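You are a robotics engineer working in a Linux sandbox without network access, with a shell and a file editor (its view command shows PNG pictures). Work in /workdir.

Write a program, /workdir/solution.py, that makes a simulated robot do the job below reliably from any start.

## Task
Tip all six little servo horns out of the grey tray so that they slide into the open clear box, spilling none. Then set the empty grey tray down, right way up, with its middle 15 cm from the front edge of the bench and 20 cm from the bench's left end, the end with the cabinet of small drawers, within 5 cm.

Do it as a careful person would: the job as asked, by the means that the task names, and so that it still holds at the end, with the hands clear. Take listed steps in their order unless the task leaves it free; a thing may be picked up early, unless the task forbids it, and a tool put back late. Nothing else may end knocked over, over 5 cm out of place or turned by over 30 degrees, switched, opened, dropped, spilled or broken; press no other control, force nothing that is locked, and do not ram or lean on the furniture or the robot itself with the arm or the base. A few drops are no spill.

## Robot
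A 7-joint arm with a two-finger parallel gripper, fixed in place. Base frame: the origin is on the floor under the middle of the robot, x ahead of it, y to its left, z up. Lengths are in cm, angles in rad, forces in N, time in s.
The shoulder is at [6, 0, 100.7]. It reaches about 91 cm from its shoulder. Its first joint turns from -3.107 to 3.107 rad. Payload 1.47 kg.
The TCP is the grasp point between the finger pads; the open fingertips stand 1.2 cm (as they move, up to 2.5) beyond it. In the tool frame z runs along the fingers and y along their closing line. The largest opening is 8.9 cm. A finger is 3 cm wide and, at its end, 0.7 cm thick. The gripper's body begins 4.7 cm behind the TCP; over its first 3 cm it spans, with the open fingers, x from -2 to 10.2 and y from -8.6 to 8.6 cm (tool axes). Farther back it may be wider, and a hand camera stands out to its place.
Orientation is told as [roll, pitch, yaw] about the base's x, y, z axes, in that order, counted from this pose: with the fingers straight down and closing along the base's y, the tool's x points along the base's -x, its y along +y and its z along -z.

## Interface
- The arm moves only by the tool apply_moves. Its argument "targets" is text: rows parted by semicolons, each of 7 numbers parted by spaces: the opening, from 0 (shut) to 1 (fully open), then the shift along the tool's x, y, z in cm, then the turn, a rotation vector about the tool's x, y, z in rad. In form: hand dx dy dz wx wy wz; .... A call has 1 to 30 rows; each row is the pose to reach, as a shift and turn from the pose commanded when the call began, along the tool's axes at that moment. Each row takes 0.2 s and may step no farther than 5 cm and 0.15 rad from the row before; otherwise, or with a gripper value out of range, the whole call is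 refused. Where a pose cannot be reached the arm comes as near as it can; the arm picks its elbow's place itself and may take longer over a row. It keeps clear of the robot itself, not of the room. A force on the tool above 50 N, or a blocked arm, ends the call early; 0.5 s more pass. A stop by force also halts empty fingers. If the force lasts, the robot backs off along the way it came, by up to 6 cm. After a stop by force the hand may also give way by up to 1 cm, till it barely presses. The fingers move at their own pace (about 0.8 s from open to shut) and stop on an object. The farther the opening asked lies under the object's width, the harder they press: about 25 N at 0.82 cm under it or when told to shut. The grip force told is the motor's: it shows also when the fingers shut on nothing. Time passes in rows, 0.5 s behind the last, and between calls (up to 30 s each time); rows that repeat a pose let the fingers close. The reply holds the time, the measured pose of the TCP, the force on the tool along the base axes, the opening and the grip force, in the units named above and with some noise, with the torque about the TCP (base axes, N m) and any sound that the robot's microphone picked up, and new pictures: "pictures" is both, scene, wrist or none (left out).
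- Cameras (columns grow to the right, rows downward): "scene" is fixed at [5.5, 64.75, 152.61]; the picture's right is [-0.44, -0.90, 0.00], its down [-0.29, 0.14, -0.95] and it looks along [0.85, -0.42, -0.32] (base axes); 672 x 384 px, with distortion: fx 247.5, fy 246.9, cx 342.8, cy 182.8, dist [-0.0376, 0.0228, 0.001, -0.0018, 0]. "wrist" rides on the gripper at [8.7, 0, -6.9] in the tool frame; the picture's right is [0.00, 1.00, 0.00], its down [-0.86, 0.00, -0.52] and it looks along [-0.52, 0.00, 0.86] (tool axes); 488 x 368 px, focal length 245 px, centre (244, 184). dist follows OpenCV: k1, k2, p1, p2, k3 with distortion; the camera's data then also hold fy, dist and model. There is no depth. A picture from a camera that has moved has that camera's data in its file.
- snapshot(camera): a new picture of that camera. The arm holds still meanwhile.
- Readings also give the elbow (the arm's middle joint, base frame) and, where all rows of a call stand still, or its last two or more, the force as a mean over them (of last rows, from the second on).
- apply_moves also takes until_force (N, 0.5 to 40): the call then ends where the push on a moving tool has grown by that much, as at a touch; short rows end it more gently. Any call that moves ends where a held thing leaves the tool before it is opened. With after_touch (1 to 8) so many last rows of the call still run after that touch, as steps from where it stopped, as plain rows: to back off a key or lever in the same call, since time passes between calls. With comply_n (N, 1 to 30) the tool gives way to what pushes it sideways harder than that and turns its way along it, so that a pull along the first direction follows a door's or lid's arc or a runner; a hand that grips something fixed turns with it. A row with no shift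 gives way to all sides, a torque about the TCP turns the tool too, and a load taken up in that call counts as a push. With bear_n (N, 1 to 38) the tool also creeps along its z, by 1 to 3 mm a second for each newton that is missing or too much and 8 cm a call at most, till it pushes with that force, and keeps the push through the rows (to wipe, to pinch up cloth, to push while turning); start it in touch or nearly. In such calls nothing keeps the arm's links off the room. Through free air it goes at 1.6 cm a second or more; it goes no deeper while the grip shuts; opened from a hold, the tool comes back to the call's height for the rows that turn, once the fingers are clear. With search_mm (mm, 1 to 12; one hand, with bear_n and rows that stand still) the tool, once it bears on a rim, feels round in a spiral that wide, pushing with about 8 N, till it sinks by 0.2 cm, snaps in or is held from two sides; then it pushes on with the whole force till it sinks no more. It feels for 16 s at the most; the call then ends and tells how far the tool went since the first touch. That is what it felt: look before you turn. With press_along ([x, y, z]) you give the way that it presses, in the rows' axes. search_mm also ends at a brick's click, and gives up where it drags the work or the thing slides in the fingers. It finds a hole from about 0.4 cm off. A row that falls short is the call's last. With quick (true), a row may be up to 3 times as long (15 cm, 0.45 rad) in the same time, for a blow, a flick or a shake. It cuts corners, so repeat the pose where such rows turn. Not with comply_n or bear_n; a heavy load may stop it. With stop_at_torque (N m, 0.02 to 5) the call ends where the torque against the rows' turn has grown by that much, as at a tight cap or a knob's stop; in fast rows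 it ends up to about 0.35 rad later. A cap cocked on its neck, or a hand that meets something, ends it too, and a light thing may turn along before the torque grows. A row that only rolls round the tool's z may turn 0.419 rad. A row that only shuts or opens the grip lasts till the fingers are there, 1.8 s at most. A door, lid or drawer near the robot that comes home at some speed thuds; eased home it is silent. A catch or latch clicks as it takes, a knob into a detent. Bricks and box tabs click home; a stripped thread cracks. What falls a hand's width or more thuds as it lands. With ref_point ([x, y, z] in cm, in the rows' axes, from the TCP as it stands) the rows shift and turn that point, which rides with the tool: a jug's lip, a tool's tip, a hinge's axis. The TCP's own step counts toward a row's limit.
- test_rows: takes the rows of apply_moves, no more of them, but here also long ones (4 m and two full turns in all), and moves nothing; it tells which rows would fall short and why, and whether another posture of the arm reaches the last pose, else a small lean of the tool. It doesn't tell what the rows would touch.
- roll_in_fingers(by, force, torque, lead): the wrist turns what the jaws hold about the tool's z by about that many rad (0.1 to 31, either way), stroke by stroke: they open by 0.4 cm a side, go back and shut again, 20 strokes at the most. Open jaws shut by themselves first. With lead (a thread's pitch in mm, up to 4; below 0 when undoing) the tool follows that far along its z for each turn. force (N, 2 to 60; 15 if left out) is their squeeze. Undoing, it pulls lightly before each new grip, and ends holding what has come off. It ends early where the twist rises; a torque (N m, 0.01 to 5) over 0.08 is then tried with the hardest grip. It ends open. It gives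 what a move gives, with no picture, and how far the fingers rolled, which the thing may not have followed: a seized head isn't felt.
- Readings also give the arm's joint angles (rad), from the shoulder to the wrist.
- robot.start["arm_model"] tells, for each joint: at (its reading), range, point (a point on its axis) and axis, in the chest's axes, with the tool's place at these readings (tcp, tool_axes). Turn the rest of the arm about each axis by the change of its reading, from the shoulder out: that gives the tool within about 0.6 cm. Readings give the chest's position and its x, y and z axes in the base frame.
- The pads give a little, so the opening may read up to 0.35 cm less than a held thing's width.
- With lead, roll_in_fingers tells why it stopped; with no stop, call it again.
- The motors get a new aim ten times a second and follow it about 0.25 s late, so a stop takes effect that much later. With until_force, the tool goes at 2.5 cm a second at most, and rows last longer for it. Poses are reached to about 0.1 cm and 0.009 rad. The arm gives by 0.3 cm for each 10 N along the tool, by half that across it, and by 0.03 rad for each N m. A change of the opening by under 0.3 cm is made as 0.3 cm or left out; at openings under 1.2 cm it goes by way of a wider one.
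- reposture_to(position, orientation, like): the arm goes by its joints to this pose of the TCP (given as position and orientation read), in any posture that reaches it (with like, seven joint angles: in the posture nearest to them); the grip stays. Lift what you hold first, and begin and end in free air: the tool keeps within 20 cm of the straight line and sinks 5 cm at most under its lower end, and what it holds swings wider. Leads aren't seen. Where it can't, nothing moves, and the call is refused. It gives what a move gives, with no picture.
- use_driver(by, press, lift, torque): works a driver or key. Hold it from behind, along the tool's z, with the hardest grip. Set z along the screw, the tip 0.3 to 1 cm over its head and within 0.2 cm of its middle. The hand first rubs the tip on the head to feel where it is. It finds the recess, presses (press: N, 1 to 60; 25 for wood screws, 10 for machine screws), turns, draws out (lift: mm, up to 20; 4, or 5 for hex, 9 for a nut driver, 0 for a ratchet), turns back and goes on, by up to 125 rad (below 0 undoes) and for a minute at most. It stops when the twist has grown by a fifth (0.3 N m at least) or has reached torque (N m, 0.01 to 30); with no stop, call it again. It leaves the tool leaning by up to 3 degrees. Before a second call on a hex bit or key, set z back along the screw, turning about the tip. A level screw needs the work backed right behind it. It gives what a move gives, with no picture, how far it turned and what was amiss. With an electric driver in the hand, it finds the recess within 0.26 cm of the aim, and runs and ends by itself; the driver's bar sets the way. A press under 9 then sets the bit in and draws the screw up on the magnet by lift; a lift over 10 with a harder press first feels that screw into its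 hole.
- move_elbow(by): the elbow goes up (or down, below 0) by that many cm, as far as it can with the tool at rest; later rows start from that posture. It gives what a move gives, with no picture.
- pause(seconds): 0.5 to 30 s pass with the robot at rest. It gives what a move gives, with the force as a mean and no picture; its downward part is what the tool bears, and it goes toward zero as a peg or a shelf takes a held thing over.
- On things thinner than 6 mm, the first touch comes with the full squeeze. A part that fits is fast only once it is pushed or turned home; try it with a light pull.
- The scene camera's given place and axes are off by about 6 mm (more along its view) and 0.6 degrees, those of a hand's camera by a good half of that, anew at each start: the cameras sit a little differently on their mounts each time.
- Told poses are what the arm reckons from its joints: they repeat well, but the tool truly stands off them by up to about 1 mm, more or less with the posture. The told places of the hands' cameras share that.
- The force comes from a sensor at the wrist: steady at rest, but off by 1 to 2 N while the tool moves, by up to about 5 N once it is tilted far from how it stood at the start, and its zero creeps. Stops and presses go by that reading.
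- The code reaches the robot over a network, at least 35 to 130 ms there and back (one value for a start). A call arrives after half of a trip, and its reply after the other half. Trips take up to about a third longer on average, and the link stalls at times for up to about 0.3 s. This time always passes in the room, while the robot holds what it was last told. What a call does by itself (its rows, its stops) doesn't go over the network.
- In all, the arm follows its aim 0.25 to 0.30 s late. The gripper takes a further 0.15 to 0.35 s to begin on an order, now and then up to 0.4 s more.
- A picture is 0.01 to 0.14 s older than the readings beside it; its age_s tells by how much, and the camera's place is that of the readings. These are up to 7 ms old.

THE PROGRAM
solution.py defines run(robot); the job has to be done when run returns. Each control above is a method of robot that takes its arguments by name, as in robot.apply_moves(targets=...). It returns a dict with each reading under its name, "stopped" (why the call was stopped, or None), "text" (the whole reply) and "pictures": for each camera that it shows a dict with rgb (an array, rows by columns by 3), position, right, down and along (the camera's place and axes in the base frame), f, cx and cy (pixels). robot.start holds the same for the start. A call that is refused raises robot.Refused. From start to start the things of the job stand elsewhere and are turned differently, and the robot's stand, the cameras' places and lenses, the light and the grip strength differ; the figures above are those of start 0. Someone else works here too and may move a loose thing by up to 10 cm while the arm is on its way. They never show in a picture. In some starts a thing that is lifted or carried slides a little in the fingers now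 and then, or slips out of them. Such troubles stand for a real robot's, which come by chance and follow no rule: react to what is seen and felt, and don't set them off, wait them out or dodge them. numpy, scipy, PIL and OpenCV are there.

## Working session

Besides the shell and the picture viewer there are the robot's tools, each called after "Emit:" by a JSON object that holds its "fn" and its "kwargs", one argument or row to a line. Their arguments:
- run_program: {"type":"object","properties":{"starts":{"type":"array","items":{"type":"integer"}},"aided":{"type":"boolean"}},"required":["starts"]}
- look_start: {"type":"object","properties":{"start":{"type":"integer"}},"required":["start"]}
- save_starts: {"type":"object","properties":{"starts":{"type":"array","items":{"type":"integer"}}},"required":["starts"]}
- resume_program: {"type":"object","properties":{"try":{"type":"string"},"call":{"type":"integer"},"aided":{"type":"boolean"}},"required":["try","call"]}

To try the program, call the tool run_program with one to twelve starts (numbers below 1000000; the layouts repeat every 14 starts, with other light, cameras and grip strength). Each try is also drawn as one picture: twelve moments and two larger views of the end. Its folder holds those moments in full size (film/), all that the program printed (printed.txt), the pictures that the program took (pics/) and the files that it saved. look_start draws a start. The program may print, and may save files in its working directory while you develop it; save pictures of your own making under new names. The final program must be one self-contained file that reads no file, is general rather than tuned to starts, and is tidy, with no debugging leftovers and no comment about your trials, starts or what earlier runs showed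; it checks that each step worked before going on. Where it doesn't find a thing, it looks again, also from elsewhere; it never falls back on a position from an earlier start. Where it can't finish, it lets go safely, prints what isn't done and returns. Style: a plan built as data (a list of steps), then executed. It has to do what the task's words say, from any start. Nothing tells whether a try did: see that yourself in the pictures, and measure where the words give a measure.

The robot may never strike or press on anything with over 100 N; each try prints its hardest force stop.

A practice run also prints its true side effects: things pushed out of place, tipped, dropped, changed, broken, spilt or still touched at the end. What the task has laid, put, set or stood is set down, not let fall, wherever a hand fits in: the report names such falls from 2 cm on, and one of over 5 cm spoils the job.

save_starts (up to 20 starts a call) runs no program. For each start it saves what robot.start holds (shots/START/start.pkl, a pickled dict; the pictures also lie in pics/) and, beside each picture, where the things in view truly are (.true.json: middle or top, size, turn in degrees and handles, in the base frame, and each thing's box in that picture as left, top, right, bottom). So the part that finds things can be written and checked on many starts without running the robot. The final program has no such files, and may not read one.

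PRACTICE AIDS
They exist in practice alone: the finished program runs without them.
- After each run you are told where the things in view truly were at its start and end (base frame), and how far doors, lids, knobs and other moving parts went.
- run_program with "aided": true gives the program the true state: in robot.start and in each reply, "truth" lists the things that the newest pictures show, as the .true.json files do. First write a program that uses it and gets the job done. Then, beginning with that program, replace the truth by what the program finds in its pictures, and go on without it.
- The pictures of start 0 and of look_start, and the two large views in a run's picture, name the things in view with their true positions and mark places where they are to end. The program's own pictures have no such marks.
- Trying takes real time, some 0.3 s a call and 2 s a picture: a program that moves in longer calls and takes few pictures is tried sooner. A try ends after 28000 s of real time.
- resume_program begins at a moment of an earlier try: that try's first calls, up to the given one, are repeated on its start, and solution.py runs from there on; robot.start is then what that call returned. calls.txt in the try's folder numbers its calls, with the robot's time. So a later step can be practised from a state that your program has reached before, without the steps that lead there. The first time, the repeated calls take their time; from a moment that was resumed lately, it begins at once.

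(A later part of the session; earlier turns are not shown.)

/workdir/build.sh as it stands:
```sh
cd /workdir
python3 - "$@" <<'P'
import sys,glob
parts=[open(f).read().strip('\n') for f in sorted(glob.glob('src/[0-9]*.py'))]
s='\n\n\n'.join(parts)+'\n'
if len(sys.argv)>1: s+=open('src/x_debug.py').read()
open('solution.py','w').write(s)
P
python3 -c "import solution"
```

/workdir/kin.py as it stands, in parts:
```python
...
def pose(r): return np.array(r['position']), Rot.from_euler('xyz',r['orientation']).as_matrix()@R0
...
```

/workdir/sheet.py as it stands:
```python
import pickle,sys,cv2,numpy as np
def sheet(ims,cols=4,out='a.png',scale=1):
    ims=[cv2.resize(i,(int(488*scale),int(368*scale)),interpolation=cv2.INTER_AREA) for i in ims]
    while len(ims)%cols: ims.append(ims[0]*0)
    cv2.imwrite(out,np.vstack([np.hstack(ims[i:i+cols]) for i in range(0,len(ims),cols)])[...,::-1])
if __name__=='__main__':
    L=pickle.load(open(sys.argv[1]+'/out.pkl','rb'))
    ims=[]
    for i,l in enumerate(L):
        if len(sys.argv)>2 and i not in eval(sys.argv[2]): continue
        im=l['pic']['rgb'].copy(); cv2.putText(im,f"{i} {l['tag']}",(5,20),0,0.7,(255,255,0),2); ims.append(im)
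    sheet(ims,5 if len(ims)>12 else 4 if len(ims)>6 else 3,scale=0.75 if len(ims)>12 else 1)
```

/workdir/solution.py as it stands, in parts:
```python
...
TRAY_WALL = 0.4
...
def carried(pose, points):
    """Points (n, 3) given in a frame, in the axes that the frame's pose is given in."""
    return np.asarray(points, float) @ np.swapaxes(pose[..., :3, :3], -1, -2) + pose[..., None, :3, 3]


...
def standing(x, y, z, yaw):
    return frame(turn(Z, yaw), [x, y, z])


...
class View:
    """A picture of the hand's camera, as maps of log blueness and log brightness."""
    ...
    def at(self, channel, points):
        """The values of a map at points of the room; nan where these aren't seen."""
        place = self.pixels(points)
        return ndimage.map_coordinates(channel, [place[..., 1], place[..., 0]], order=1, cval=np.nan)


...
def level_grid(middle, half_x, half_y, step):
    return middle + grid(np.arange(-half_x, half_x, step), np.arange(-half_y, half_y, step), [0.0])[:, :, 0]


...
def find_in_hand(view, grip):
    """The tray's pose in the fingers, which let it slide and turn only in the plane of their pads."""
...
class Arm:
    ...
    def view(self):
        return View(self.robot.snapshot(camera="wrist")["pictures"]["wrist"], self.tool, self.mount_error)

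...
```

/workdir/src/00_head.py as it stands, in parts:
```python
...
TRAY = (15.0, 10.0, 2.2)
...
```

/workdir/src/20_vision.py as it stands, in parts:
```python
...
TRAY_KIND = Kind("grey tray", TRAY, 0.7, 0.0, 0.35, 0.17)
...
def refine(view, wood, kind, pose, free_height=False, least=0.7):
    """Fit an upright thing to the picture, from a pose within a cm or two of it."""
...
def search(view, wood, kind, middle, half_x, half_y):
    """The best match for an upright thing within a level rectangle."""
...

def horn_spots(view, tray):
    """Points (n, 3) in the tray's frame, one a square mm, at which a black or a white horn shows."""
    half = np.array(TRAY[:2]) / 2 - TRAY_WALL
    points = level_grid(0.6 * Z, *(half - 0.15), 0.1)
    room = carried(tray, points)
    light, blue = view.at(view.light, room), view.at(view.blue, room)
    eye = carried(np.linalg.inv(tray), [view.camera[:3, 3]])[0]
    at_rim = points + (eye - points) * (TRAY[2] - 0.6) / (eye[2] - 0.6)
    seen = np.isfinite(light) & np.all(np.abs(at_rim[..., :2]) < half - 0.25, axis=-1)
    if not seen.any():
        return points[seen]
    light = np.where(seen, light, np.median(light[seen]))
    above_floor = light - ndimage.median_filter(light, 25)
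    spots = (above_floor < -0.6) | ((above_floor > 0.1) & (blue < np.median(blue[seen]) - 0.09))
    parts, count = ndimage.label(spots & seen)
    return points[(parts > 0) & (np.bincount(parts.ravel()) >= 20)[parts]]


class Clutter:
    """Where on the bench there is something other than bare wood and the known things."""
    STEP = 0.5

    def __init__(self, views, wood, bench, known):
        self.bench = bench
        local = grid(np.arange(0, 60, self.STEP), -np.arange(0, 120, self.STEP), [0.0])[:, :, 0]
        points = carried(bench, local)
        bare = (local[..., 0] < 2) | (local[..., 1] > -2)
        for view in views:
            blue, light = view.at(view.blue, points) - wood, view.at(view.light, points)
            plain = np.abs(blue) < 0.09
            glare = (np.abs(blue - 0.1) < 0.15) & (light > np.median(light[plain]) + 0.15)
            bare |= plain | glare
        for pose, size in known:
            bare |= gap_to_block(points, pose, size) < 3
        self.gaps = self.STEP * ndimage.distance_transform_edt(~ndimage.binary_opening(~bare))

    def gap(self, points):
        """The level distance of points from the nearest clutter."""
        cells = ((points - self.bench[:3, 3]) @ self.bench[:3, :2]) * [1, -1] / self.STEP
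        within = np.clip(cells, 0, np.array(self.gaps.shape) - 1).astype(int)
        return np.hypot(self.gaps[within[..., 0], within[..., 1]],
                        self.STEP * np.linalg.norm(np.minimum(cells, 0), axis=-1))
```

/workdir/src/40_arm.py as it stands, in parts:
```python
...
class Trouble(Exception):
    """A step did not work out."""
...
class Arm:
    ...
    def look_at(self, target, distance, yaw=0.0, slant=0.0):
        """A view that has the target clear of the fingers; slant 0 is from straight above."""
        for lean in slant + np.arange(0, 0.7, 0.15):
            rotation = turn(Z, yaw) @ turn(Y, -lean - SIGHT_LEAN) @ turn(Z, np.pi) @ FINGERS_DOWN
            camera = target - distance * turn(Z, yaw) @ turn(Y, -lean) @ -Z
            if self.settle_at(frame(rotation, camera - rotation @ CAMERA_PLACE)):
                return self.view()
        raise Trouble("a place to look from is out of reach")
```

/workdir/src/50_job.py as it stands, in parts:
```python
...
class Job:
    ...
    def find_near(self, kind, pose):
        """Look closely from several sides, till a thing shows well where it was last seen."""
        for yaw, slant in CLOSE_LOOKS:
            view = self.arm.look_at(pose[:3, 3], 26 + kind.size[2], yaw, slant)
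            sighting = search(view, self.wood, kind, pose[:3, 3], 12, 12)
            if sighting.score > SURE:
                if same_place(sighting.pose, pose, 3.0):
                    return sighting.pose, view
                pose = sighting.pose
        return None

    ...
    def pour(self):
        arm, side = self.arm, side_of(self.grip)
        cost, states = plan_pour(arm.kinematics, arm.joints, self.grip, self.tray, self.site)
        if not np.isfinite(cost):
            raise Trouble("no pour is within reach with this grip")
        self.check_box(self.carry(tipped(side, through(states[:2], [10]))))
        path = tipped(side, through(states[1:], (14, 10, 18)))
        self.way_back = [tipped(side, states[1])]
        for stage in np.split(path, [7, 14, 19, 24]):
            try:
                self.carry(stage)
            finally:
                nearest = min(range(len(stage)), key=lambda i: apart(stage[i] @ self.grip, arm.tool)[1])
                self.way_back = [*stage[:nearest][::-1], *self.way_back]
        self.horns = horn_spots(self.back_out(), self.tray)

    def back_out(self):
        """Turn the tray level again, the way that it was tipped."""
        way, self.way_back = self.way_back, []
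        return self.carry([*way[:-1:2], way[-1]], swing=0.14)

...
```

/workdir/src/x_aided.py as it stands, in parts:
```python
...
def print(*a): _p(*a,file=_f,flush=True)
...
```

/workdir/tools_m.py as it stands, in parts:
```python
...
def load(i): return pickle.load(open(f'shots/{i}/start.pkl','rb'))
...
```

```bash
cd /workdir && python3 - <<'P'
p='src/40_arm.py'; s=open(p).read()
s=s.replace('''        """A view that has the target clear of the fingers; slant 0 is from straight above."""''','''        """A view that has the target clear of the fingers, or None; slant 0 is from straight above."""''')
s=s.replace('''        raise Trouble("a place to look from is out of reach")''','''        return None''')
open(p,'w').write(s)
p='src/50_job.py'; s=open(p).read()
s=s.replace('''            view = self.arm.look_at(pose[:3, 3], 26 + kind.size[2], yaw, slant)
            sighting''','''            view = self.arm.look_at(pose[:3, 3], 26 + kind.size[2], yaw, slant)
            if view is None:
                continue
            sighting''')
s=s.replace('''        self.horns = horn_spots(self.back_out(), self.tray)
''','''        horns = horn_spots(self.back_out(), self.tray)
        self.horns = horns[side * horns[:, 1] < TRAY[1] / 4]
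''')
open(p,'w').write(s)
P
bash build.sh dbg
cat > rep.py <<'P'
import sys,glob,re,pickle,numpy as np
for r in sorted(glob.glob(sys.argv[1]),key=lambda r:int(r.split('start')[-1])):
    T=open(r+'/log.txt').read().split('\n'); out=[]; last=None
    for t in T:
        m=re.search(r'check_grip t ([\d.]+) corner \[\s*(\S+)\s+(\S+)\s+(\S+?)\s*\] lean (\S+) tilt (\S+)',t)
        if m:
            c=np.array([float(m[2]),float(m[4])])
            if last is not None and (np.linalg.norm(c-last[0])>0.25 or abs(int(m[5])-last[1])>2): out.append(f"[t{float(m[1]):.0f} tilt{m[6]} x{c[0]:.1f} d{2.2-c[1]:.1f} l{m[5]}]")
            last=(c,int(m[5]))
        elif 'pickup' in t: last=None; out.append('PICK')
        elif 'TROUBLE' in t and (not out or t.split('TROUBLE')[1][:30] not in out[-1]): out.append(t.split()[0]+':'+t.split()[1]+t.split('TROUBLE')[1][:44]+' t'+t.split(' t ')[-1].split()[0])
        elif ' pour t' in t: out.append('poured'+t.split('left')[1])
    print(r.split('/')[-1],' '.join(out))
P
```

```text
(no output)
```

Emit:
{"fn": "run_program", "kwargs": {
  "starts": [7,12,13,14,15,16,17,18,19,20,21,22],
  "aided": true
}}

```text
start 7: the program ran to its end; ended at 96 s after 64 calls; force stops 0; side effects: none; picture: runs/008_start7/film.png
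truly, at the start (base frame, cm): horn tray middle [62.5, -1.9, 81.1], turned -61.0 degrees; spares box middle [53.9, -22.5, 83.0], turned -124.0 degrees; cross servo horn middle [62.8, -7.0, 80.6], turned 9.0 degrees; workbench front strip top [57.5, -55.0, 80.0], turned -90.0 degrees
truly, at the end (base frame, cm): horn tray middle [60.1, 13.6, 81.1], turned -90.0 degrees; spares box middle [53.9, -22.5, 83.0], turned -124.0 degrees; workbench front strip top [57.5, -55.0, 80.0], turned -90.0 degrees; battery pack middle [75.8, 0.8, 80.7], turned -104.0 degrees; battery pack middle [79.4, 8.9, 80.7], turned -81.0 degrees; battery pack middle [78.5, -5.0, 82.9], turned -80.0 degrees; parts scale middle [84.0, 22.5, 80.9], turned -90.0 degrees; battery charger middle [92.0, 1.0, 82.5], turned -90.0 degrees; servo holder middle [78.5, -19.0, 80.8], turned -90.0 degrees
truly, parts that move: parts scale tare button slides from 0 (shut) to 2 (open) mm: -0 at the start, -0 to -0 on the way, -0 at the end; store button slides from 0 (shut) to 2 (open) mm: -0 at the start, -0 to -0 on the way, -0 at the end; charge button slides from 0 (shut) to 2 (open) mm: -0 at the start, -0 to -0 on the way, -0 at the end; tester power switch turns from 0 (shut) to 24 (open) degrees: -0 at the start, -0 to -0 on the way, -0 at the end; pulse knob turns from 0 (shut) to 270 (open) degrees: 67.5 at the start, 67.5 to 67.5 on the way, 67.5 at the end
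Done: the horns are in the box and the tray is in its place.

start 12: the program ran to its end; ended at 96 s after 64 calls; force stops 0; side effects: none; picture: runs/008_start12/film.png
truly, at the start (base frame, cm): horn tray middle [54.5, 16.2, 81.1], turned -99.0 degrees; spares box middle [61.8, -3.5, 83.0], turned 97.0 degrees; double servo horn middle [52.3, 16.5, 80.6], turned -54.0 degrees; cross servo horn middle [51.6, 12.0, 80.6], turned -29.0 degrees; double servo horn middle [56.7, 15.9, 80.6], turned 21.0 degrees; cross servo horn middle [56.0, 11.3, 80.6], turned 46.0 degrees; workbench front strip top [62.5, -50.0, 80.0], turned -90.0 degrees
truly, at the end (base frame, cm): horn tray middle [65.0, 20.2, 81.1], turned -85.0 degrees; spares box middle [61.8, -3.5, 83.0], turned 97.0 degrees; single servo horn middle [60.3, -4.1, 80.6], turned -136.0 degrees; double servo horn middle [60.9, -2.6, 80.6], turned 123.0 degrees; cross servo horn middle [61.1, -1.6, 80.8], turned 11.0 degrees; single servo horn middle [64.8, -6.5, 80.7], turned -28.0 degrees; double servo horn middle [62.3, -3.5, 80.8], turned -25.0 degrees; cross servo horn middle [61.3, -4.3, 80.7], turned 163.0 degrees; workbench front strip top [62.5, -50.0, 80.0], turned -90.0 degrees; battery pack middle [84.4, 13.9, 80.7], turned -81.0 degrees; parts scale middle [89.0, 27.5, 80.9], turned -90.0 degrees; battery charger middle [97.0, 6.0, 82.5], turned -90.0 degrees
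truly, parts that move: parts scale tare button slides from 0 (shut) to 2 (open) mm: -0 at the start, -0 to -0 on the way, -0 at the end; tester power switch turns from 0 (shut) to 24 (open) degrees: -0 at the start, -0 to -0 on the way, -0 at the end
Done: the horns are in the box and the tray is in its place.

start 13: the program ran to its end; ended at 99 s after 64 calls; force stops 0; side effects: none; picture: runs/008_start13/film.png
truly, at the start (base frame, cm): horn tray middle [66.8, 1.2, 81.1], turned -50.0 degrees; spares box middle [67.3, -23.6, 83.0], turned 14.0 degrees; workbench front strip top [62.5, -55.0, 80.0], turned -90.0 degrees
truly, at the end (base frame, cm): horn tray middle [65.4, 14.5, 81.1], turned -35.0 degrees; spares box middle [67.3, -23.6, 83.0], turned 14.0 degrees; workbench front strip top [62.5, -55.0, 80.0], turned -90.0 degrees; battery pack middle [80.8, 0.8, 80.7], turned -104.0 degrees; battery pack middle [84.4, 8.9, 80.7], turned -81.0 degrees; battery pack middle [83.5, -5.0, 82.9], turned -80.0 degrees; parts scale middle [89.0, 22.5, 80.9], turned -90.0 degrees; battery charger middle [97.0, 1.0, 82.5], turned -90.0 degrees
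truly, parts that move: parts scale tare button slides from 0 (shut) to 2 (open) mm: -0 at the start, -0 to -0 on the way, -0 at the end; pulse knob turns from 0 (shut) to 270 (open) degrees: 67.5 at the start, 67.5 to 67.5 on the way, 67.5 at the end
Done: the horns are in the box and the tray is in its place.

start 14: the program ran to its end; ended at 156 s after 105 calls; force stops 0; side effects: none; picture: runs/008_start14/film.png
truly, at the start (base frame, cm): horn tray middle [58.9, -7.1, 81.1], turned -93.0 degrees; spares box middle [59.1, -26.9, 83.0], turned -152.0 degrees; cross servo horn middle [56.4, -11.6, 80.6], turned -23.0 degrees; cross servo horn middle [60.8, -11.8, 80.6], turned 52.0 degrees
truly, at the end (base frame, cm): horn tray middle [60.6, 14.2, 81.1], turned -93.0 degrees; spares box middle [59.1, -26.9, 83.0], turned -152.0 degrees; double servo horn middle [60.4, -26.1, 80.6], turned 8.0 degrees; cross servo horn middle [59.6, -28.5, 80.7], turned -81.0 degrees; double servo horn middle [58.8, -27.5, 80.8], turned 177.0 degrees; cross servo horn middle [58.5, -24.8, 80.6], turned -126.0 degrees; battery pack middle [75.8, 0.8, 80.7], turned -104.0 degrees; battery pack middle [79.4, 8.9, 80.7], turned -81.0 degrees; battery pack middle [78.5, -5.0, 82.9], turned -80.0 degrees; parts scale middle [84.0, 22.5, 80.9], turned -90.0 degrees; battery charger middle [92.0, 1.0, 82.5], turned -90.0 degrees; servo holder middle [78.5, -19.0, 80.8], turned -90.0 degrees
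truly, parts that move: parts scale tare button slides from 0 (shut) to 2 (open) mm: -0 at the start, -0 to -0 on the way, -0 at the end; tester power switch turns from 0 (shut) to 24 (open) degrees: -0 at the start, -0 to -0 on the way, -0 at the end; pulse knob turns from 0 (shut) to 270 (open) degrees: 67.5 at the start, 67.5 to 67.5 on the way, 67.5 at the end
Could not set the tray down in its place: stopped in row 13: the held thing left the tool; the commanded pose is now the measured one.
Could not pick up the tray: the tray is no longer where it was.
Done: the horns are in the box and the tray is in its place.

start 15: the program ran to its end; ended at 93 s after 64 calls; force stops 0; side effects: none; picture: runs/008_start15/film.png
truly, at the start (base frame, cm): horn tray middle [65.0, -2.0, 81.1], turned 0.0 degrees; spares box middle [57.3, -14.6, 83.0], turned -173.0 degrees; double servo horn middle [65.0, -4.2, 80.6], turned 45.0 degrees; cross servo horn middle [69.6, -4.2, 80.6], turned 70.0 degrees; cross servo horn middle [69.6, 0.2, 80.6], turned 145.0 degrees
truly, at the end (base frame, cm): horn tray middle [65.7, 9.7, 81.1], turned -60.0 degrees; spares box middle [57.3, -14.6, 83.0], turned -173.0 degrees; single servo horn middle [54.2, -15.7, 80.7], turned 174.0 degrees; double servo horn middle [58.4, -15.0, 80.6], turned -64.0 degrees; cross servo horn middle [56.7, -15.6, 80.7], turned 80.0 degrees; single servo horn middle [63.0, -16.1, 80.6], turned -125.0 degrees; double servo horn middle [56.6, -14.1, 80.6], turned -156.0 degrees; cross servo horn middle [57.6, -16.9, 80.6], turned 172.0 degrees; workbench front strip top [62.5, -60.0, 80.0], turned -90.0 degrees; parts scale tare button middle [80.4, 12.0, 81.9],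 slid to -0.0 (shut 0.0, open 0.2); battery pack middle [80.8, -4.2, 80.7], turned -104.0 degrees; battery pack middle [84.4, 3.9, 80.7], turned -81.0 degrees; parts scale middle [89.0, 17.5, 80.9], turned -90.0 degrees; battery charger middle [97.0, -4.0, 82.5], turned -90.0 degrees
truly, parts that move: parts scale tare button slides from 0 (shut) to 2 (open) mm: -0 at the start, -0 to -0 on the way, -0 at the end; store button slides from 0 (shut) to 2 (open) mm: -0 at the start, -0 to -0 on the way, -0 at the end; charge button slides from 0 (shut) to 2 (open) mm: -0 at the start, -0 to -0 on the way, -0 at the end
Done: the horns are in the box and the tray is in its place.

start 16: the program ran to its end; ended at 86 s after 64 calls; force stops 0; side effects: none; picture: runs/008_start16/film.png
truly, at the start (base frame, cm): horn tray middle [67.1, 2.2, 81.1], turned 2.0 degrees; spares box middle [70.6, -15.3, 83.0], turned 119.0 degrees; cross servo horn middle [71.8, 0.1, 80.6], turned 72.0 degrees; workbench front strip top [67.5, -55.0, 80.0], turned -90.0 degrees
truly, at the end (base frame, cm): horn tray middle [70.6, 15.3, 81.1], turned -58.0 degrees; spares box middle [70.6, -15.3, 83.0], turned 119.0 degrees; workbench front strip top [67.5, -55.0, 80.0], turned -90.0 degrees; battery pack middle [89.4, 8.9, 80.7], turned -81.0 degrees; parts scale middle [94.0, 22.5, 80.9], turned -90.0 degrees; battery charger middle [102.0, 1.0, 82.5], turned -90.0 degrees
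truly, parts that move: parts scale tare button slides from 0 (shut) to 2 (open) mm: -0 at the start, -0 to -0 on the way, -0 at the end; store button slides from 0 (shut) to 2 (open) mm: -0 at the start, -0 to -0 on the way, -0 at the end; charge button slides from 0 (shut) to 2 (open) mm: -0 at the start, -0 to -0 on the way, -0 at the end; centre button slides from 0 (shut) to 2 (open) mm: -0 at the start, -0 to -0 on the way, -0 at the end; tester power switch turns from 0 (shut) to 24 (open) degrees: -0 at the start, -0 to -0 on the way, -0 at the end; sweep button slides from 0 (shut) to 2 (open) mm: -0 at the start, -0 to -0 on the way, -0 at the end; pulse knob turns from 0 (shut) to 270 (open) degrees: 67.5 at the start, 67.5 to 67.5 on the way, 67.5 at the end
Done: the horns are in the box and the tray is in its place.

start 17: the program ran to its end; ended at 90 s after 64 calls; force stops 0; side effects: none; picture: runs/008_start17/film.png
truly, at the start (base frame, cm): horn tray middle [56.9, -2.0, 81.1], turned -54.0 degrees; spares box middle [62.0, -19.9, 83.0], turned -161.0 degrees; double servo horn middle [55.1, -3.3, 80.6], turned -9.0 degrees; cross servo horn middle [57.8, -7.0, 80.6], turned 16.0 degrees; double servo horn middle [58.7, -0.7, 80.6], turned 66.0 degrees; cross servo horn middle [61.4, -4.4, 80.6], turned 91.0 degrees
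truly, at the end (base frame, cm): horn tray middle [60.1, 15.0, 81.1], turned -145.0 degrees; spares box middle [62.0, -19.9, 83.0], turned -161.0 degrees; cross servo horn middle [60.6, -18.4, 80.6], turned -18.0 degrees; battery pack middle [75.8, 0.8, 80.7], turned -104.0 degrees; battery pack middle [79.4, 8.9, 80.7], turned -81.0 degrees; battery pack middle [78.5, -5.0, 82.9], turned -80.0 degrees; parts scale middle [84.0, 22.5, 80.9], turned -90.0 degrees; battery charger middle [92.0, 1.0, 82.5], turned -90.0 degrees
truly, parts that move: parts scale tare button slides from 0 (shut) to 2 (open) mm: -0 at the start, -0 to -0 on the way, -0 at the end; store button slides from 0 (shut) to 2 (open) mm: -0 at the start, -0 to -0 on the way, -0 at the end; charge button slides from 0 (shut) to 2 (open) mm: -0 at the start, -0 to -0 on the way, -0 at the end; tester power switch turns from 0 (shut) to 24 (open) degrees: -0 at the start, -0 to -0 on the way, -0 at the end; sweep button slides from 0 (shut) to 2 (open) mm: -0 at the start, -0 to -0 on the way, -0 at the end; pulse knob turns from 0 (shut) to 270 (open) degrees: 67.5 at the start, 67.5 to 67.5 on the way, 67.5 at the end; centre button slides from 0 (shut) to 2 (open) mm: -0 at the start, -0 to -0 on the way, -0 at the end
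Done: the horns are in the box and the tray is in its place.

start 18: the program ran to its end; ended at 122 s after 85 calls; force stops 0; side effects: none; picture: runs/008_start18/film.png
truly, at the start (base frame, cm): horn tray middle [63.4, -9.1, 81.1], turned -68.0 degrees; spares box middle [67.9, -29.1, 83.0], turned 73.0 degrees; double servo horn middle [61.4, -9.9, 80.6], turned -23.0 degrees; cross servo horn middle [63.1, -14.2, 80.6], turned 2.0 degrees; double servo horn middle [65.4, -8.3, 80.6], turned 52.0 degrees; cross servo horn middle [67.2, -12.5, 80.6], turned 77.0 degrees; workbench front strip top [62.5, -60.0, 80.0], turned -90.0 degrees
truly, at the end (base frame, cm): horn tray middle [65.1, 10.2, 81.1], turned -68.0 degrees; spares box middle [67.9, -29.1, 83.0], turned 73.0 degrees; workbench front strip top [62.5, -60.0, 80.0], turned -90.0 degrees; parts scale tare button middle [80.4, 12.0, 81.9], slid to -0.0 (shut 0.0, open 0.2); battery pack middle [84.4, 3.9, 80.7], turned -81.0 degrees; battery pack middle [80.8, -4.2, 80.7], turned -104.0 degrees; parts scale middle [89.0, 17.5, 80.9], turned -90.0 degrees; battery pack middle [83.5, -10.0, 82.9], turned -80.0 degrees; battery charger middle [97.0, -4.0, 82.5], turned -90.0 degrees
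truly, parts that move: parts scale tare button slides from 0 (shut) to 2 (open) mm: -0 at the start, -0 to -0 on the way, -0 at the end; pulse knob turns from 0 (shut) to 270 (open) degrees: 67.5 at the start, 67.5 to 67.5 on the way, 67.5 at the end; tester power switch turns from 0 (shut) to 24 (open) degrees: -0 at the start, -0 to -0 on the way, -0 at the end; centre button slides from 0 (shut) to 2 (open) mm: -0 at the start, -0 to -0 on the way, -0 at the end; sweep button slides from 0 (shut) to 2 (open) mm: -0 at the start, -0 to -0 on the way, -0 at the end; store button slides from 0 (shut) to 2 (open) mm: -0 at the start, -0 to -0 on the way, -0 at the end; charge button slides from 0 (shut) to 2 (open) mm: -0 at the start, -0 to -0 on the way, -0 at the end
Could not set the tray down in its place: the tray did not touch the bench.
Could not make safe: stopped in row 4: the held thing left the tool; the commanded pose is now the measured one.
Could not set the tray down in its place: the tray's place is out of reach with this grip.
Done: the horns are in the box and the tray is in its place.

start 19: the program ran to its end; ended at 87 s after 64 calls; force stops 0; side effects: none; picture: runs/008_start19/film.png
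truly, at the start (base frame, cm): horn tray middle [65.0, -11.7, 81.1], turned 21.0 degrees; spares box middle [65.0, -25.0, 83.0], turned 0.0 degrees; cross servo horn middle [70.1, -12.1, 80.6], turned 91.0 degrees; workbench front strip top [62.5, -60.0, 80.0], turned -90.0 degrees
truly, at the end (base frame, cm): horn tray middle [65.5, 8.8, 81.1], turned 81.0 degrees; spares box middle [65.0, -25.0, 83.0], turned 0.0 degrees; workbench front strip top [62.5, -60.0, 80.0], turned -90.0 degrees; battery pack middle [80.8, -4.2, 80.7], turned -104.0 degrees; battery pack middle [84.4, 3.9, 80.7], turned -81.0 degrees; battery pack middle [83.5, -10.0, 82.9], turned -80.0 degrees; parts scale middle [89.0, 17.5, 80.9], turned -90.0 degrees; battery charger middle [97.0, -4.0, 82.5], turned -90.0 degrees
truly, parts that move: parts scale tare button slides from 0 (shut) to 2 (open) mm: -0 at the start, -0 to -0 on the way, -0 at the end
Done: the horns are in the box and the tray is in its place.

start 20: the program ran to its end; ended at 99 s after 65 calls; force stops 0; side effects: none; picture: runs/008_start20/film.png
truly, at the start (base frame, cm): horn tray middle [56.5, -0.8, 81.1], turned -115.0 degrees; spares box middle [56.2, -22.8, 83.0], turned 120.0 degrees; double servo horn middle [54.5, 0.1, 80.6], turned -70.0 degrees; cross servo horn middle [52.6, -4.0, 80.6], turned -45.0 degrees; double servo horn middle [58.5, -1.7, 80.6], turned 5.0 degrees; cross servo horn middle [56.5, -5.9, 80.6], turned 30.0 degrees; workbench front strip top [57.5, -55.0, 80.0], turned -90.0 degrees
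truly, at the end (base frame, cm): horn tray middle [60.3, 14.6, 81.1], turned 5.0 degrees; spares box middle [56.2, -22.8, 83.0], turned 120.0 degrees; workbench front strip top [57.5, -55.0, 80.0], turned -90.0 degrees; battery pack middle [75.8, 0.8, 80.7], turned -104.0 degrees; battery pack middle [79.4, 8.9, 80.7], turned -81.0 degrees; parts scale middle [84.0, 22.5, 80.9], turned -90.0 degrees; battery charger middle [92.0, 1.0, 82.5], turned -90.0 degrees
truly, parts that move: parts scale tare button slides from 0 (shut) to 2 (open) mm: -0 at the start, -0 to -0 on the way, -0 at the end; store button slides from 0 (shut) to 2 (open) mm: -0 at the start, -0 to -0 on the way, -0 at the end; charge button slides from 0 (shut) to 2 (open) mm: -0 at the start, -0 to -0 on the way, -0 at the end; pulse knob turns from 0 (shut) to 270 (open) degrees: 67.5 at the start, 67.5 to 67.5 on the way, 67.5 at the end; centre button slides from 0 (shut) to 2 (open) mm: -0 at the start, -0 to -0 on the way, -0 at the end; sweep button slides from 0 (shut) to 2 (open) mm: -0 at the start, -0 to -0 on the way, -0 at the end; tester power switch turns from 0 (shut) to 24 (open) degrees: -0 at the start, -0 to -0 on the way, -0 at the end
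Done: the horns are in the box and the tray is in its place.

start 21: the program ran to its end; ended at 95 s after 64 calls; force stops 0; side effects: none; picture: runs/008_start21/film.png
truly, at the start (base frame, cm): horn tray middle [62.5, -1.9, 81.1], turned -61.0 degrees; spares box middle [53.9, -22.5, 83.0], turned -124.0 degrees; double servo horn middle [60.6, -3.0, 80.6], turned -16.0 degrees; cross servo horn middle [62.8, -7.0, 80.6], turned 9.0 degrees; double servo horn middle [64.4, -0.8, 80.6], turned 59.0 degrees; cross servo horn middle [66.7, -4.8, 80.6], turned 84.0 degrees; workbench front strip top [57.5, -55.0, 80.0], turned -90.0 degrees
truly, at the end (base frame, cm): horn tray middle [60.3, 14.5, 81.1], turned -90.0 degrees; spares box middle [53.9, -22.5, 83.0], turned -124.0 degrees; single servo horn middle [52.1, -22.5, 80.8], turned 144.0 degrees; double servo horn middle [53.0, -22.3, 80.9], turned 108.0 degrees; cross servo horn middle [51.6, -22.7, 80.6], turned -46.0 degrees; single servo horn middle [54.8, -21.8, 80.7], turned 162.0 degrees; double servo horn middle [54.4, -22.8, 80.6], turned 101.0 degrees; cross servo horn middle [53.0, -21.2, 80.6], turned 118.0 degrees; battery pack middle [75.8, 0.8, 80.7], turned -104.0 degrees; battery pack middle [79.4, 8.9, 80.7], turned -81.0 degrees; battery pack middle [78.5, -5.0, 82.9], turned -80.0 degrees; parts scale middle [84.0, 22.5, 80.9], turned -90.0 degrees; battery charger middle [92.0, 1.0, 82.5], turned -90.0 degrees
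truly, parts that move: parts scale tare button slides from 0 (shut) to 2 (open) mm: -0 at the start, -0 to -0 on the way, -0 at the end; centre button slides from 0 (shut) to 2 (open) mm: -0 at the start, -0 to -0 on the way, -0 at the end; sweep button slides from 0 (shut) to 2 (open) mm: -0 at the start, -0 to -0 on the way, -0 at the end; pulse knob turns from 0 (shut) to 270 (open) degrees: 67.5 at the start, 67.5 to 67.5 on the way, 67.5 at the end
Done: the horns are in the box and the tray is in its place.

start 22: the program ran to its end; ended at 127 s after 89 calls; force stops 0; side effects: none; picture: runs/008_start22/film.png
truly, at the start (base frame, cm): horn tray middle [71.4, -1.3, 81.1], turned -5.0 degrees; spares box middle [58.6, -21.9, 83.0], turned -90.0 degrees; workbench front strip top [67.5, -55.0, 80.0], turned -90.0 degrees
truly, at the end (base frame, cm): horn tray middle [70.1, 15.5, 81.1], turned -96.0 degrees; spares box middle [58.6, -21.9, 83.0], turned -89.0 degrees; double servo horn middle [57.8, -22.6, 80.6], turned 153.0 degrees; cross servo horn middle [56.9, -24.6, 80.6], turned -100.0 degrees; cross servo horn middle [58.7, -20.9, 80.6], turned 60.0 degrees; workbench front strip top [67.5, -55.0, 80.0], turned -90.0 degrees; battery pack middle [89.4, 9.0, 80.7], turned -81.0 degrees; battery pack middle [85.8, 0.8, 80.7], turned -104.0 degrees; parts scale middle [94.0, 22.5, 80.9], turned -90.0 degrees; battery pack middle [88.5, -5.0, 82.9], turned -80.0 degrees; battery charger middle [102.0, 1.0, 82.5], turned -90.0 degrees
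truly, parts that move: parts scale tare button slides from 0 (shut) to 2 (open) mm: -0 at the start, -0 to -0 on the way, -0 at the end
Could not set the tray down in its place: stopped in row 17: the held thing left the tool; the commanded pose is now the measured one.
Done: the horns are in the box and the tray is in its place.
```

```bash
cd /workdir && python3 rep.py 'runs/008_*'
```

```text
008_start7 PICK [t50 tilt8 x-0.1 d1.3 l33] [t53 tilt29 x-0.3 d0.9 l32] [t59 tilt82 x-0.6 d0.8 l30] poured 3
008_start12 PICK poured 0
008_start13 PICK poured 0
008_start14 PICK poured 0 20:set_down stopped in row 13: the held thing left the  t78.5 PICK 26:pick_up the tray is no longer where it was t 98.5 t t98.5 PICK
008_start15 PICK poured 0
008_start16 PICK [t48 tilt48 x0.2 d1.3 l44] poured 0
008_start17 PICK poured 63
008_start18 PICK [t44 tilt1 x0.5 d1.5 l45] [t69 tilt8 x0.0 d0.2 l42] poured 0 [t74 tilt1 x-0.1 d-0.7 l41] 23:set_down the tray did not touch the bench t 82.0 tcp t82.0 [t87 tilt0 x0.1 d-0.0 l41] 24:set_down stopped in row 4: the held thing left the t t88.4 28:set_down the tray's place is out of reach with this  t99.0
008_start19 PICK poured 0
008_start20 PICK poured 0
008_start21 PICK [t62 tilt119 x-0.6 d1.9 l32] [t70 tilt10 x-1.0 d1.1 l32] poured 0 [t74 tilt1 x-1.1 d0.7 l33]
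008_start22 PICK [t51 tilt49 x0.1 d1.6 l34] [t60 tilt120 x-0.3 d1.6 l32] [t68 tilt8 x-0.8 d1.3 l30] poured 0 20:set_down stopped in row 17: the held thing left the  t72.1 PICK
```

```bash
cd /workdir && for i in 14 18 22; do echo == $i; tail -n +21 runs/008_start$i/log.txt | cut -c1-170 | head -22; done; python3 - <<'P'
import pickle,cv2
from sheet import sheet
ims=[]
for r,idx in (('008_start14',[20,23,24,25]),('008_start18',[19,20,22,23]),('008_start22',[19,20,22,23])):
    L=pickle.load(open(f'runs/{r}/out.pkl','rb'))
    for i in idx:
        im=L[i]['pic']['rgb'].copy(); cv2.putText(im,f"{r} {i}",(5,20),0,0.7,(255,255,0),2); ims.append(im)
        print(r,i,[(t['centre'],t['yaw'],t['tilt']) for t in L[i]['truth'] if t['name']=='horn tray'])
sheet(ims,4,scale=0.8)
P
```

```text
== 14
20 set_down TROUBLE stopped in row 13: the held thing left the tool; the commanded pose is now the measured one t 78.5 tcp [54.98  8.   92.04] q [-0.27  0.16  0.2   2.07 
20 make_safe t 82.2 ok
22 survey_bench t 88.0 bench [45.71 34.27 80.14] -0.011
23 find_near t 90.5 [ 59.11 -26.93  80.14] 28.0
24 find_near t 92.8 [59.41  4.13 80.14] 86.9
24 find_things t 92.8 horns 0
   pickup (3.65, 87, array([0. , 4.8, 0.5]), 35)
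26 pick_up TROUBLE the tray is no longer where it was t 98.5 tcp [54.48  4.2  86.17] q [-0.2   0.26  0.06  2.1   0.73  0.99 -2.15]
26 make_safe t 101.8 ok
28 survey_bench t 107.6 bench [45.71 34.27 80.14] -0.011
29 find_near t 110.0 [ 59.12 -26.92  80.14] 28.4
30 find_near t 112.0 [53.61 -3.65 80.14] 87.1
30 find_things t 112.0 horns 0
   pickup (3.65, 87, array([0. , 4.8, 0.5]), 35)
33 check_grip t 128.6 corner [0.02 4.79 0.33] lean 34 tilt 1 z 81.7 w 0.28 err [-0.04 -0.12  0.28]
34 check_grip t 131.4 corner [-0.01  4.76  0.34] lean 34 tilt 0 z 88.8 w 0.28 err [-0.08 -0.06  0.29]
34 pick_up t 131.4 ok
35 check_grip t 135.6 corner [0.02 4.8  0.38] lean 35 tilt 0 z 88.6 w 0.28 err [-0.06 -0.06  0.24]
36 check_grip t 137.4 corner [0.02 4.73 0.34] lean 34 tilt 0 z 82.2 w 0.28 err [-0.11 -0.08  0.25]
37 check_grip t 138.6 corner [0.02 4.73 0.37] lean 34 tilt 0 z 81.1 w 0.28 err [-0.11 -0.07  0.25]
37 set_down t 145.5 ok
40 find_near t 152.7 [ 59.11 -26.93  80.14] 28.1
== 18
21 check_grip t 73.6 corner [-0.08  4.63  2.94] lean 41 tilt 1 z 87.6 w 0.32 err [ 0.08 -0.05 -0.46]
22 check_grip t 75.4 corner [-0.09  4.7   2.98] lean 41 tilt 0 z 82.0 w 0.32 err [ 0.12 -0.07 -0.45]
23 check_grip t 76.8 corner [-0.07  4.66  2.97] lean 41 tilt 0 z 81.1 w 0.32 err [ 0.08 -0.08 -0.46]
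23 set_down TROUBLE the tray did not touch the bench t 82.0 tcp [69.6  12.52 84.84] q [ 0.55  0.77 -0.19  1.41 -0.67  1.1   1.94]
24 check_grip t 86.6 corner [0.08 4.7  2.24] lean 41 tilt 0 z 89.4 w 0.32 err [ 0.06  0.07 -0.19]
24 set_down TROUBLE stopped in row 4: the held thing left the tool; the commanded pose is now the measured one t 88.4 tcp [69.62 12.34 87.43] q [ 0.55  0.73 -0.2   1.41 -
24 make_safe TROUBLE stopped in row 4: the held thing left the tool; the commanded pose is now the measured one t 88.4 tcp [69.62 12.34 87.43] q [ 0.55  0.73 -0.2   1.41 
26 survey_bench t 94.5 bench [50.74 30.42 80.05] -0.015
27 find_near t 96.5 [ 67.94 -29.05  80.05] 73.1
28 find_near t 99.0 [65.15 10.28 80.05] 111.9
28 find_things t 99.0 horns 0
28 set_down TROUBLE the tray's place is out of reach with this grip t 99.0 tcp [58.78 10.36 99.2 ] q [ 0.13  0.02  0.08  2.04 -0.09  0.81  0.27]
28 make_safe t 102.4 ok
30 survey_bench t 106.4 bench [50.74 30.42 80.05] -0.015
31 find_near t 109.2 [ 67.93 -29.02  80.05] 73.1
32 find_near t 112.3 [65.2  10.27 80.05] 112.0
32 find_things t 112.3 horns 0
35 find_near t 119.5 [ 67.95 -29.05  80.05] 73.0
36 find_near t 121.9 [65.2  10.29 80.05] 112.0
36 find_things t 121.9 horns 0
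36 check_result t 121.9 ok
== 22
20 set_down TROUBLE stopped in row 17: the held thing left the tool; the commanded pose is now the measured one t 72.1 tcp [64.89 15.24 92.27] q [ 0.69  0.79 -0.44  1.13 
20 make_safe t 75.5 ok
22 survey_bench t 81.5 bench [55.31 35.54 79.87] -0.009
23 find_near t 84.7 [ 58.57 -21.96  79.87] 90.1
24 find_near t 87.0 [67.42  9.35 79.87] 83.6
24 find_things t 87.0 horns 0
   pickup (3.65, 84, array([0. , 4.8, 0.5]), 35)
27 check_grip t 101.9 corner [0.   4.89 0.56] lean 35 tilt 0 z 81.4 w 0.29 err [ 0.08 -0.   -0.  ]
28 check_grip t 104.0 corner [-0.    4.92  0.66] lean 34 tilt 1 z 88.4 w 0.29 err [ 0.12  0.03 -0.13]
28 pick_up t 104.0 ok
29 check_grip t 108.0 corner [0.01 4.92 0.62] lean 35 tilt 0 z 88.5 w 0.29 err [ 0.05  0.07 -0.08]
30 check_grip t 109.7 corner [-0.03  4.89  0.69] lean 35 tilt 0 z 81.8 w 0.29 err [ 0.05  0.02 -0.16]
31 check_grip t 110.8 corner [0.   4.92 0.59] lean 35 tilt 0 z 80.9 w 0.29 err [ 0.02 -0.03 -0.1 ]
31 set_down t 117.9 ok
34 find_near t 124.6 [ 58.61 -21.95  79.87] 89.8
35 find_near t 126.9 [70.19 15.42 79.87] 83.7
35 find_things t 126.9 horns 0
35 check_result t 126.9 ok
008_start14 20 [([59.3, 4.2, 81.1], -93.0, 0)]
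008_start14 23 [([59.3, 4.2, 81.1], -93.0, 0)]
008_start14 24 [([59.3, 4.2, 81.1], -93.0, 0)]
008_start14 25 [([53.5, -3.6, 81.1], -93.0, 0)]
008_start18 19 [([71.5, -20.5, 90.1], -68.0, 9)]
008_start18 20 [([65.4, 10.0, 89.2], -67.0, 7)]
008_start18 22 [([65.4, 10.3, 82.7], -68.0, 7)]
008_start18 23 [([65.3, 10.3, 90.7], -68.0, 4)]
008_start22 19 [([56.1, -14.5, 90.8], -96.0, 8)]
008_start22 20 [([67.3, 9.4, 81.1], -96.0, 0)]
008_start22 22 [([67.3, 9.4, 81.1], -96.0, 0)]
008_start22 23 [([67.3, 9.4, 81.1], -96.0, 0)]
```

View /workdir/a.png

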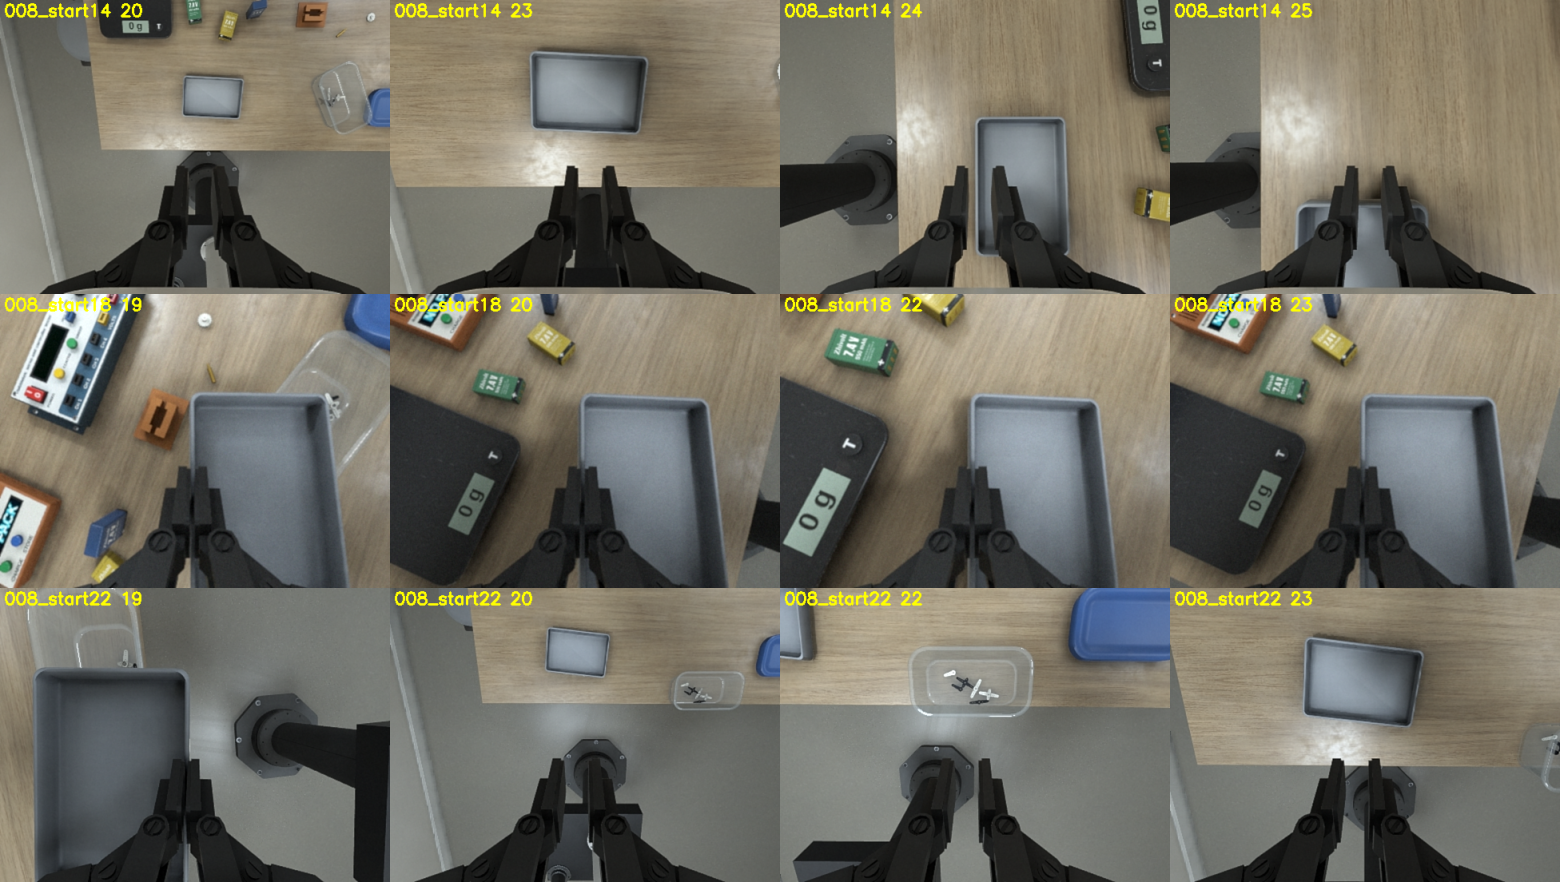

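```bash
cd /workdir && cat > t_horn3.py <<'P'
import pickle,sys,cv2,numpy as np,glob
import solution as S
from sheet import sheet
ims=[]
for r,i in eval(sys.argv[1]):
    L=pickle.load(open('runs/'+r+'/out.pkl','rb'))
    l=L[i]; v=S.View(l['pic'],l['tool'],l['mount'])
    if l['first_grip'] is not None: t=S.find_in_hand(v,l['first_grip']).pose
    else: t=S.search(v,l['wood'],S.TRAY_KIND,S.carried(l['bench'],[[20,-55,0]])[0],21,54).pose
    h=S.horn_spots(v,t)
    P=S.level_grid(0.6*S.Z,7.5,5,0.1); room=S.carried(t,P)
    li=v.at(v.light,room); bl=v.at(v.blue,room)
    a=np.clip((np.nan_to_num(li-np.nanmedian(li))+1.2)*130,0,255).astype(np.uint8); b=np.clip((np.nan_to_num(bl-np.nanmedian(bl))+0.2)*640,0,255).astype(np.uint8)
    a=np.dstack([a]*3); m=a.copy(); b=cv2.applyColorMap(b,cv2.COLORMAP_TURBO)[...,::-1]
    for p in h: m[int(round((p[0]+7.5)*10)),int(round((p[1]+5)*10))]=(255,0,0)
    ims.append(cv2.resize(np.vstack([a,b,m]),None,fx=1.6,fy=1.6))
cv2.imwrite('a.png',np.hstack(ims)[...,::-1])
P
python3 t_horn3.py "[('007_start6',8),('007_start10',8),('007_start4',8),('008_start7',8),('008_start17',8),('008_start17',19),('008_start17',15),('008_start7',15),('007_start10',15)]"
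```

```text
(no output)
```

View /workdir/a.png

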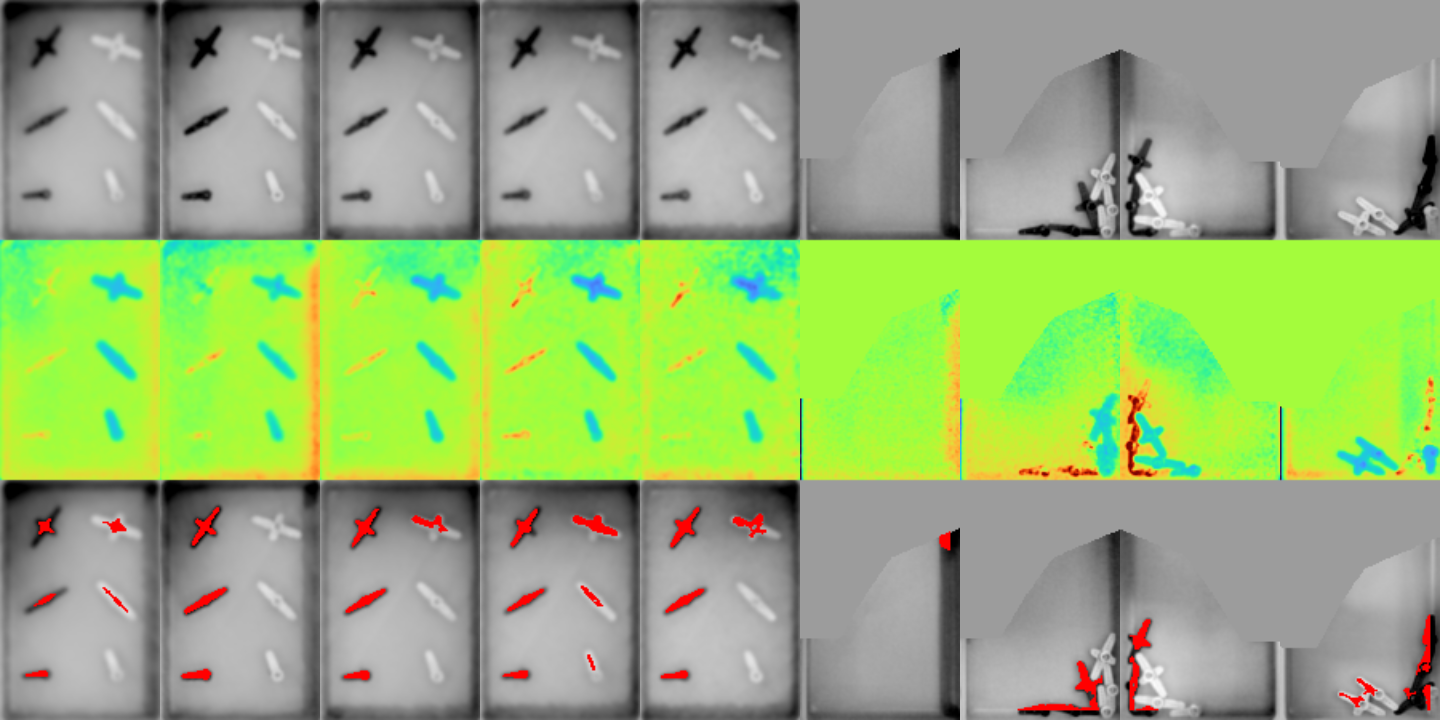

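```bash
cd /workdir && python3 - <<'P'
p='src/20_vision.py'; s=open(p).read()
old=s[s.index('def horn_spots'):s.index('class Clutter')]
new='''def horn_spots(view, pose, kind):
    """Points (n, 3) on the floor of a tray or box, one a square mm, at which a black or white horn shows."""
    half = np.array(kind.size[:2]) / 2 - kind.taper - TRAY_WALL
    points = level_grid(0.6 * Z, *(half - 0.15), 0.1)
    light, blue = (view.at(channel, carried(pose, points)) for channel in (view.light, view.blue))
    seen = np.isfinite(light)
    if kind is TRAY_KIND:   # its walls hide some of the floor
        eye = carried(np.linalg.inv(pose), [view.camera[:3, 3]])[0]
        at_rim = points + (eye - points) * (TRAY[2] - 0.6) / (eye[2] - 0.6)
        seen &= np.all(np.abs(at_rim[..., :2]) < half - 0.25, axis=-1)
    if not seen.any():
        return points[seen]
    light = light[tuple(ndimage.distance_transform_edt(~seen, return_distances=False, return_indices=True))]
    above_floor = light - ndimage.median_filter(light, 25, mode="nearest")
    spots = (above_floor < -0.5) | ((above_floor > 0.12) & (blue < np.median(blue[seen]) - 0.05))
    parts, _ = ndimage.label(spots & seen)
    return points[(parts > 0) & (np.bincount(parts.ravel()) >= 25)[parts]]


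'''
s=s.replace(old,new)
open(p,'w').write(s)
P
bash build.sh dbg
cat > t_horn4.py <<'P'
import pickle,sys,glob,numpy as np
import solution as S
from multiprocessing import Pool
def one(r):
    L=pickle.load(open(r+'/out.pkl','rb')); st=[];held=[];bx=[]
    for l in L:
        v=S.View(l['pic'],l['tool'],l['mount'])
        if 'find_things' in l['tag'] and 'find_near' in l['tag']:
            c=l['pic']['position']; 
            for name,kind,o in (('horn tray',S.TRAY_KIND,st),('spares box',S.BOX_KIND,bx)):
                t=[t for t in l['truth'] if t['name']==name]
                if t and np.linalg.norm(np.subtract(t[0]['centre'][:2],c[:2]))<2:
                    s=S.refine(v,l['wood'],kind,S.standing(*t[0]['centre'][:2],l['bench'][2,3],np.radians(t[0]['yaw'])))
                    o.append(len(S.horn_spots(v,s.pose,kind)))
        elif l['first_grip'] is not None and 'check_grip' in l['tag']:
            held.append(len(S.horn_spots(v,S.find_in_hand(v,l['first_grip']).pose,S.TRAY_KIND)))
    return f"{r[5:]:12s} standing {st} box {bx} held {held}"
with Pool(2) as p: print('\n'.join(p.map(one,sorted(sum([glob.glob(a) for a in sys.argv[1:]],[])))))
P
python3 t_horn4.py 'runs/007_*' 'runs/008_*' | cut -c1-190
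```

```text
007_start1   standing [683, 0] box [0, 244] held [520, 511, 506, 412, 516, 565, 534, 0, 0, 0, 0, 0]
007_start10  standing [751, 0] box [0, 354] held [561, 573, 557, 386, 506, 540, 367, 0, 0, 0, 0, 0]
007_start11  standing [768, 0, 0] box [0, 123, 126] held [306, 309, 332, 562, 379, 236, 453, 0, 0]
007_start12  standing [] box [] held []
007_start2   standing [726, 0] box [0, 346] held [502, 500, 513, 636, 644, 632, 618, 0, 0, 0, 0, 0]
007_start3   standing [790, 0] box [0, 245] held [229, 231, 304, 562, 481, 364, 335, 0, 0, 0, 0, 0]
007_start4   standing [770, 0] box [0, 343] held [500, 565, 573, 660, 676, 606, 631, 0, 0, 0, 0, 0]
007_start5   standing [708, 0] box [0, 106] held [558, 554, 574, 616, 123, 378, 248, 0, 0, 0, 0, 0]
007_start6   standing [693, 0] box [0, 127] held [479, 523, 500, 157, 345, 350, 293, 0, 0, 0, 0, 0]
007_start7   standing [] box [] held []
007_start8   standing [749, 0] box [0, 175] held [521, 508, 539, 386, 472, 436, 385, 0, 0, 0, 0, 0]
007_start9   standing [663, 689, 0] box [0, 0, 147] held [525, 532, 517, 473, 477, 448, 596, 597, 536, 473, 583, 599, 366, 0, 0, 0, 0, 0]
008_start12  standing [715, 0] box [0, 95] held [556, 549, 534, 498, 582, 587, 455, 0, 0, 0, 0, 0]
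008_start13  standing [798, 0] box [0, 170] held [544, 559, 528, 407, 484, 458, 387, 0, 0, 0, 0, 0]
008_start14  standing [737, 0, 0, 0] box [0, 150, 147, 127] held [362, 356, 361, 591, 480, 404, 430, 0, 0, 0, 0, 0, 0, 0]
008_start15  standing [712, 0] box [0, 223] held [508, 511, 511, 460, 479, 524, 514, 0, 0, 0, 0, 0]
008_start16  standing [765, 0] box [0, 222] held [516, 509, 516, 617, 663, 651, 599, 0, 0, 0, 0, 0]
008_start17  standing [780, 0] box [0, 133] held [224, 260, 285, 521, 446, 329, 295, 0, 0, 0, 0, 0]
008_start18  standing [744, 0, 0, 0] box [0, 135, 126, 133] held [516, 519, 547, 710, 598, 591, 561, 0, 0, 0, 0, 0, 0]
008_start19  standing [698, 0] box [0, 193] held [529, 523, 545, 648, 167, 299, 232, 0, 0, 0, 0, 0]
008_start20  standing [759, 0] box [0, 287] held [460, 485, 512, 259, 492, 572, 518, 0, 0, 0, 0, 0]
008_start21  standing [751, 0] box [0, 128] held [365, 375, 367, 823, 687, 326, 390, 0, 0, 0, 0, 0]
008_start22  standing [738, 0, 0] box [0, 147, 137] held [533, 519, 512, 424, 541, 456, 471, 0, 0, 0, 0, 0, 0, 0]
008_start7   standing [760, 0] box [0, 146] held [368, 357, 357, 593, 571, 393, 570, 0, 0, 0, 0, 0]
```

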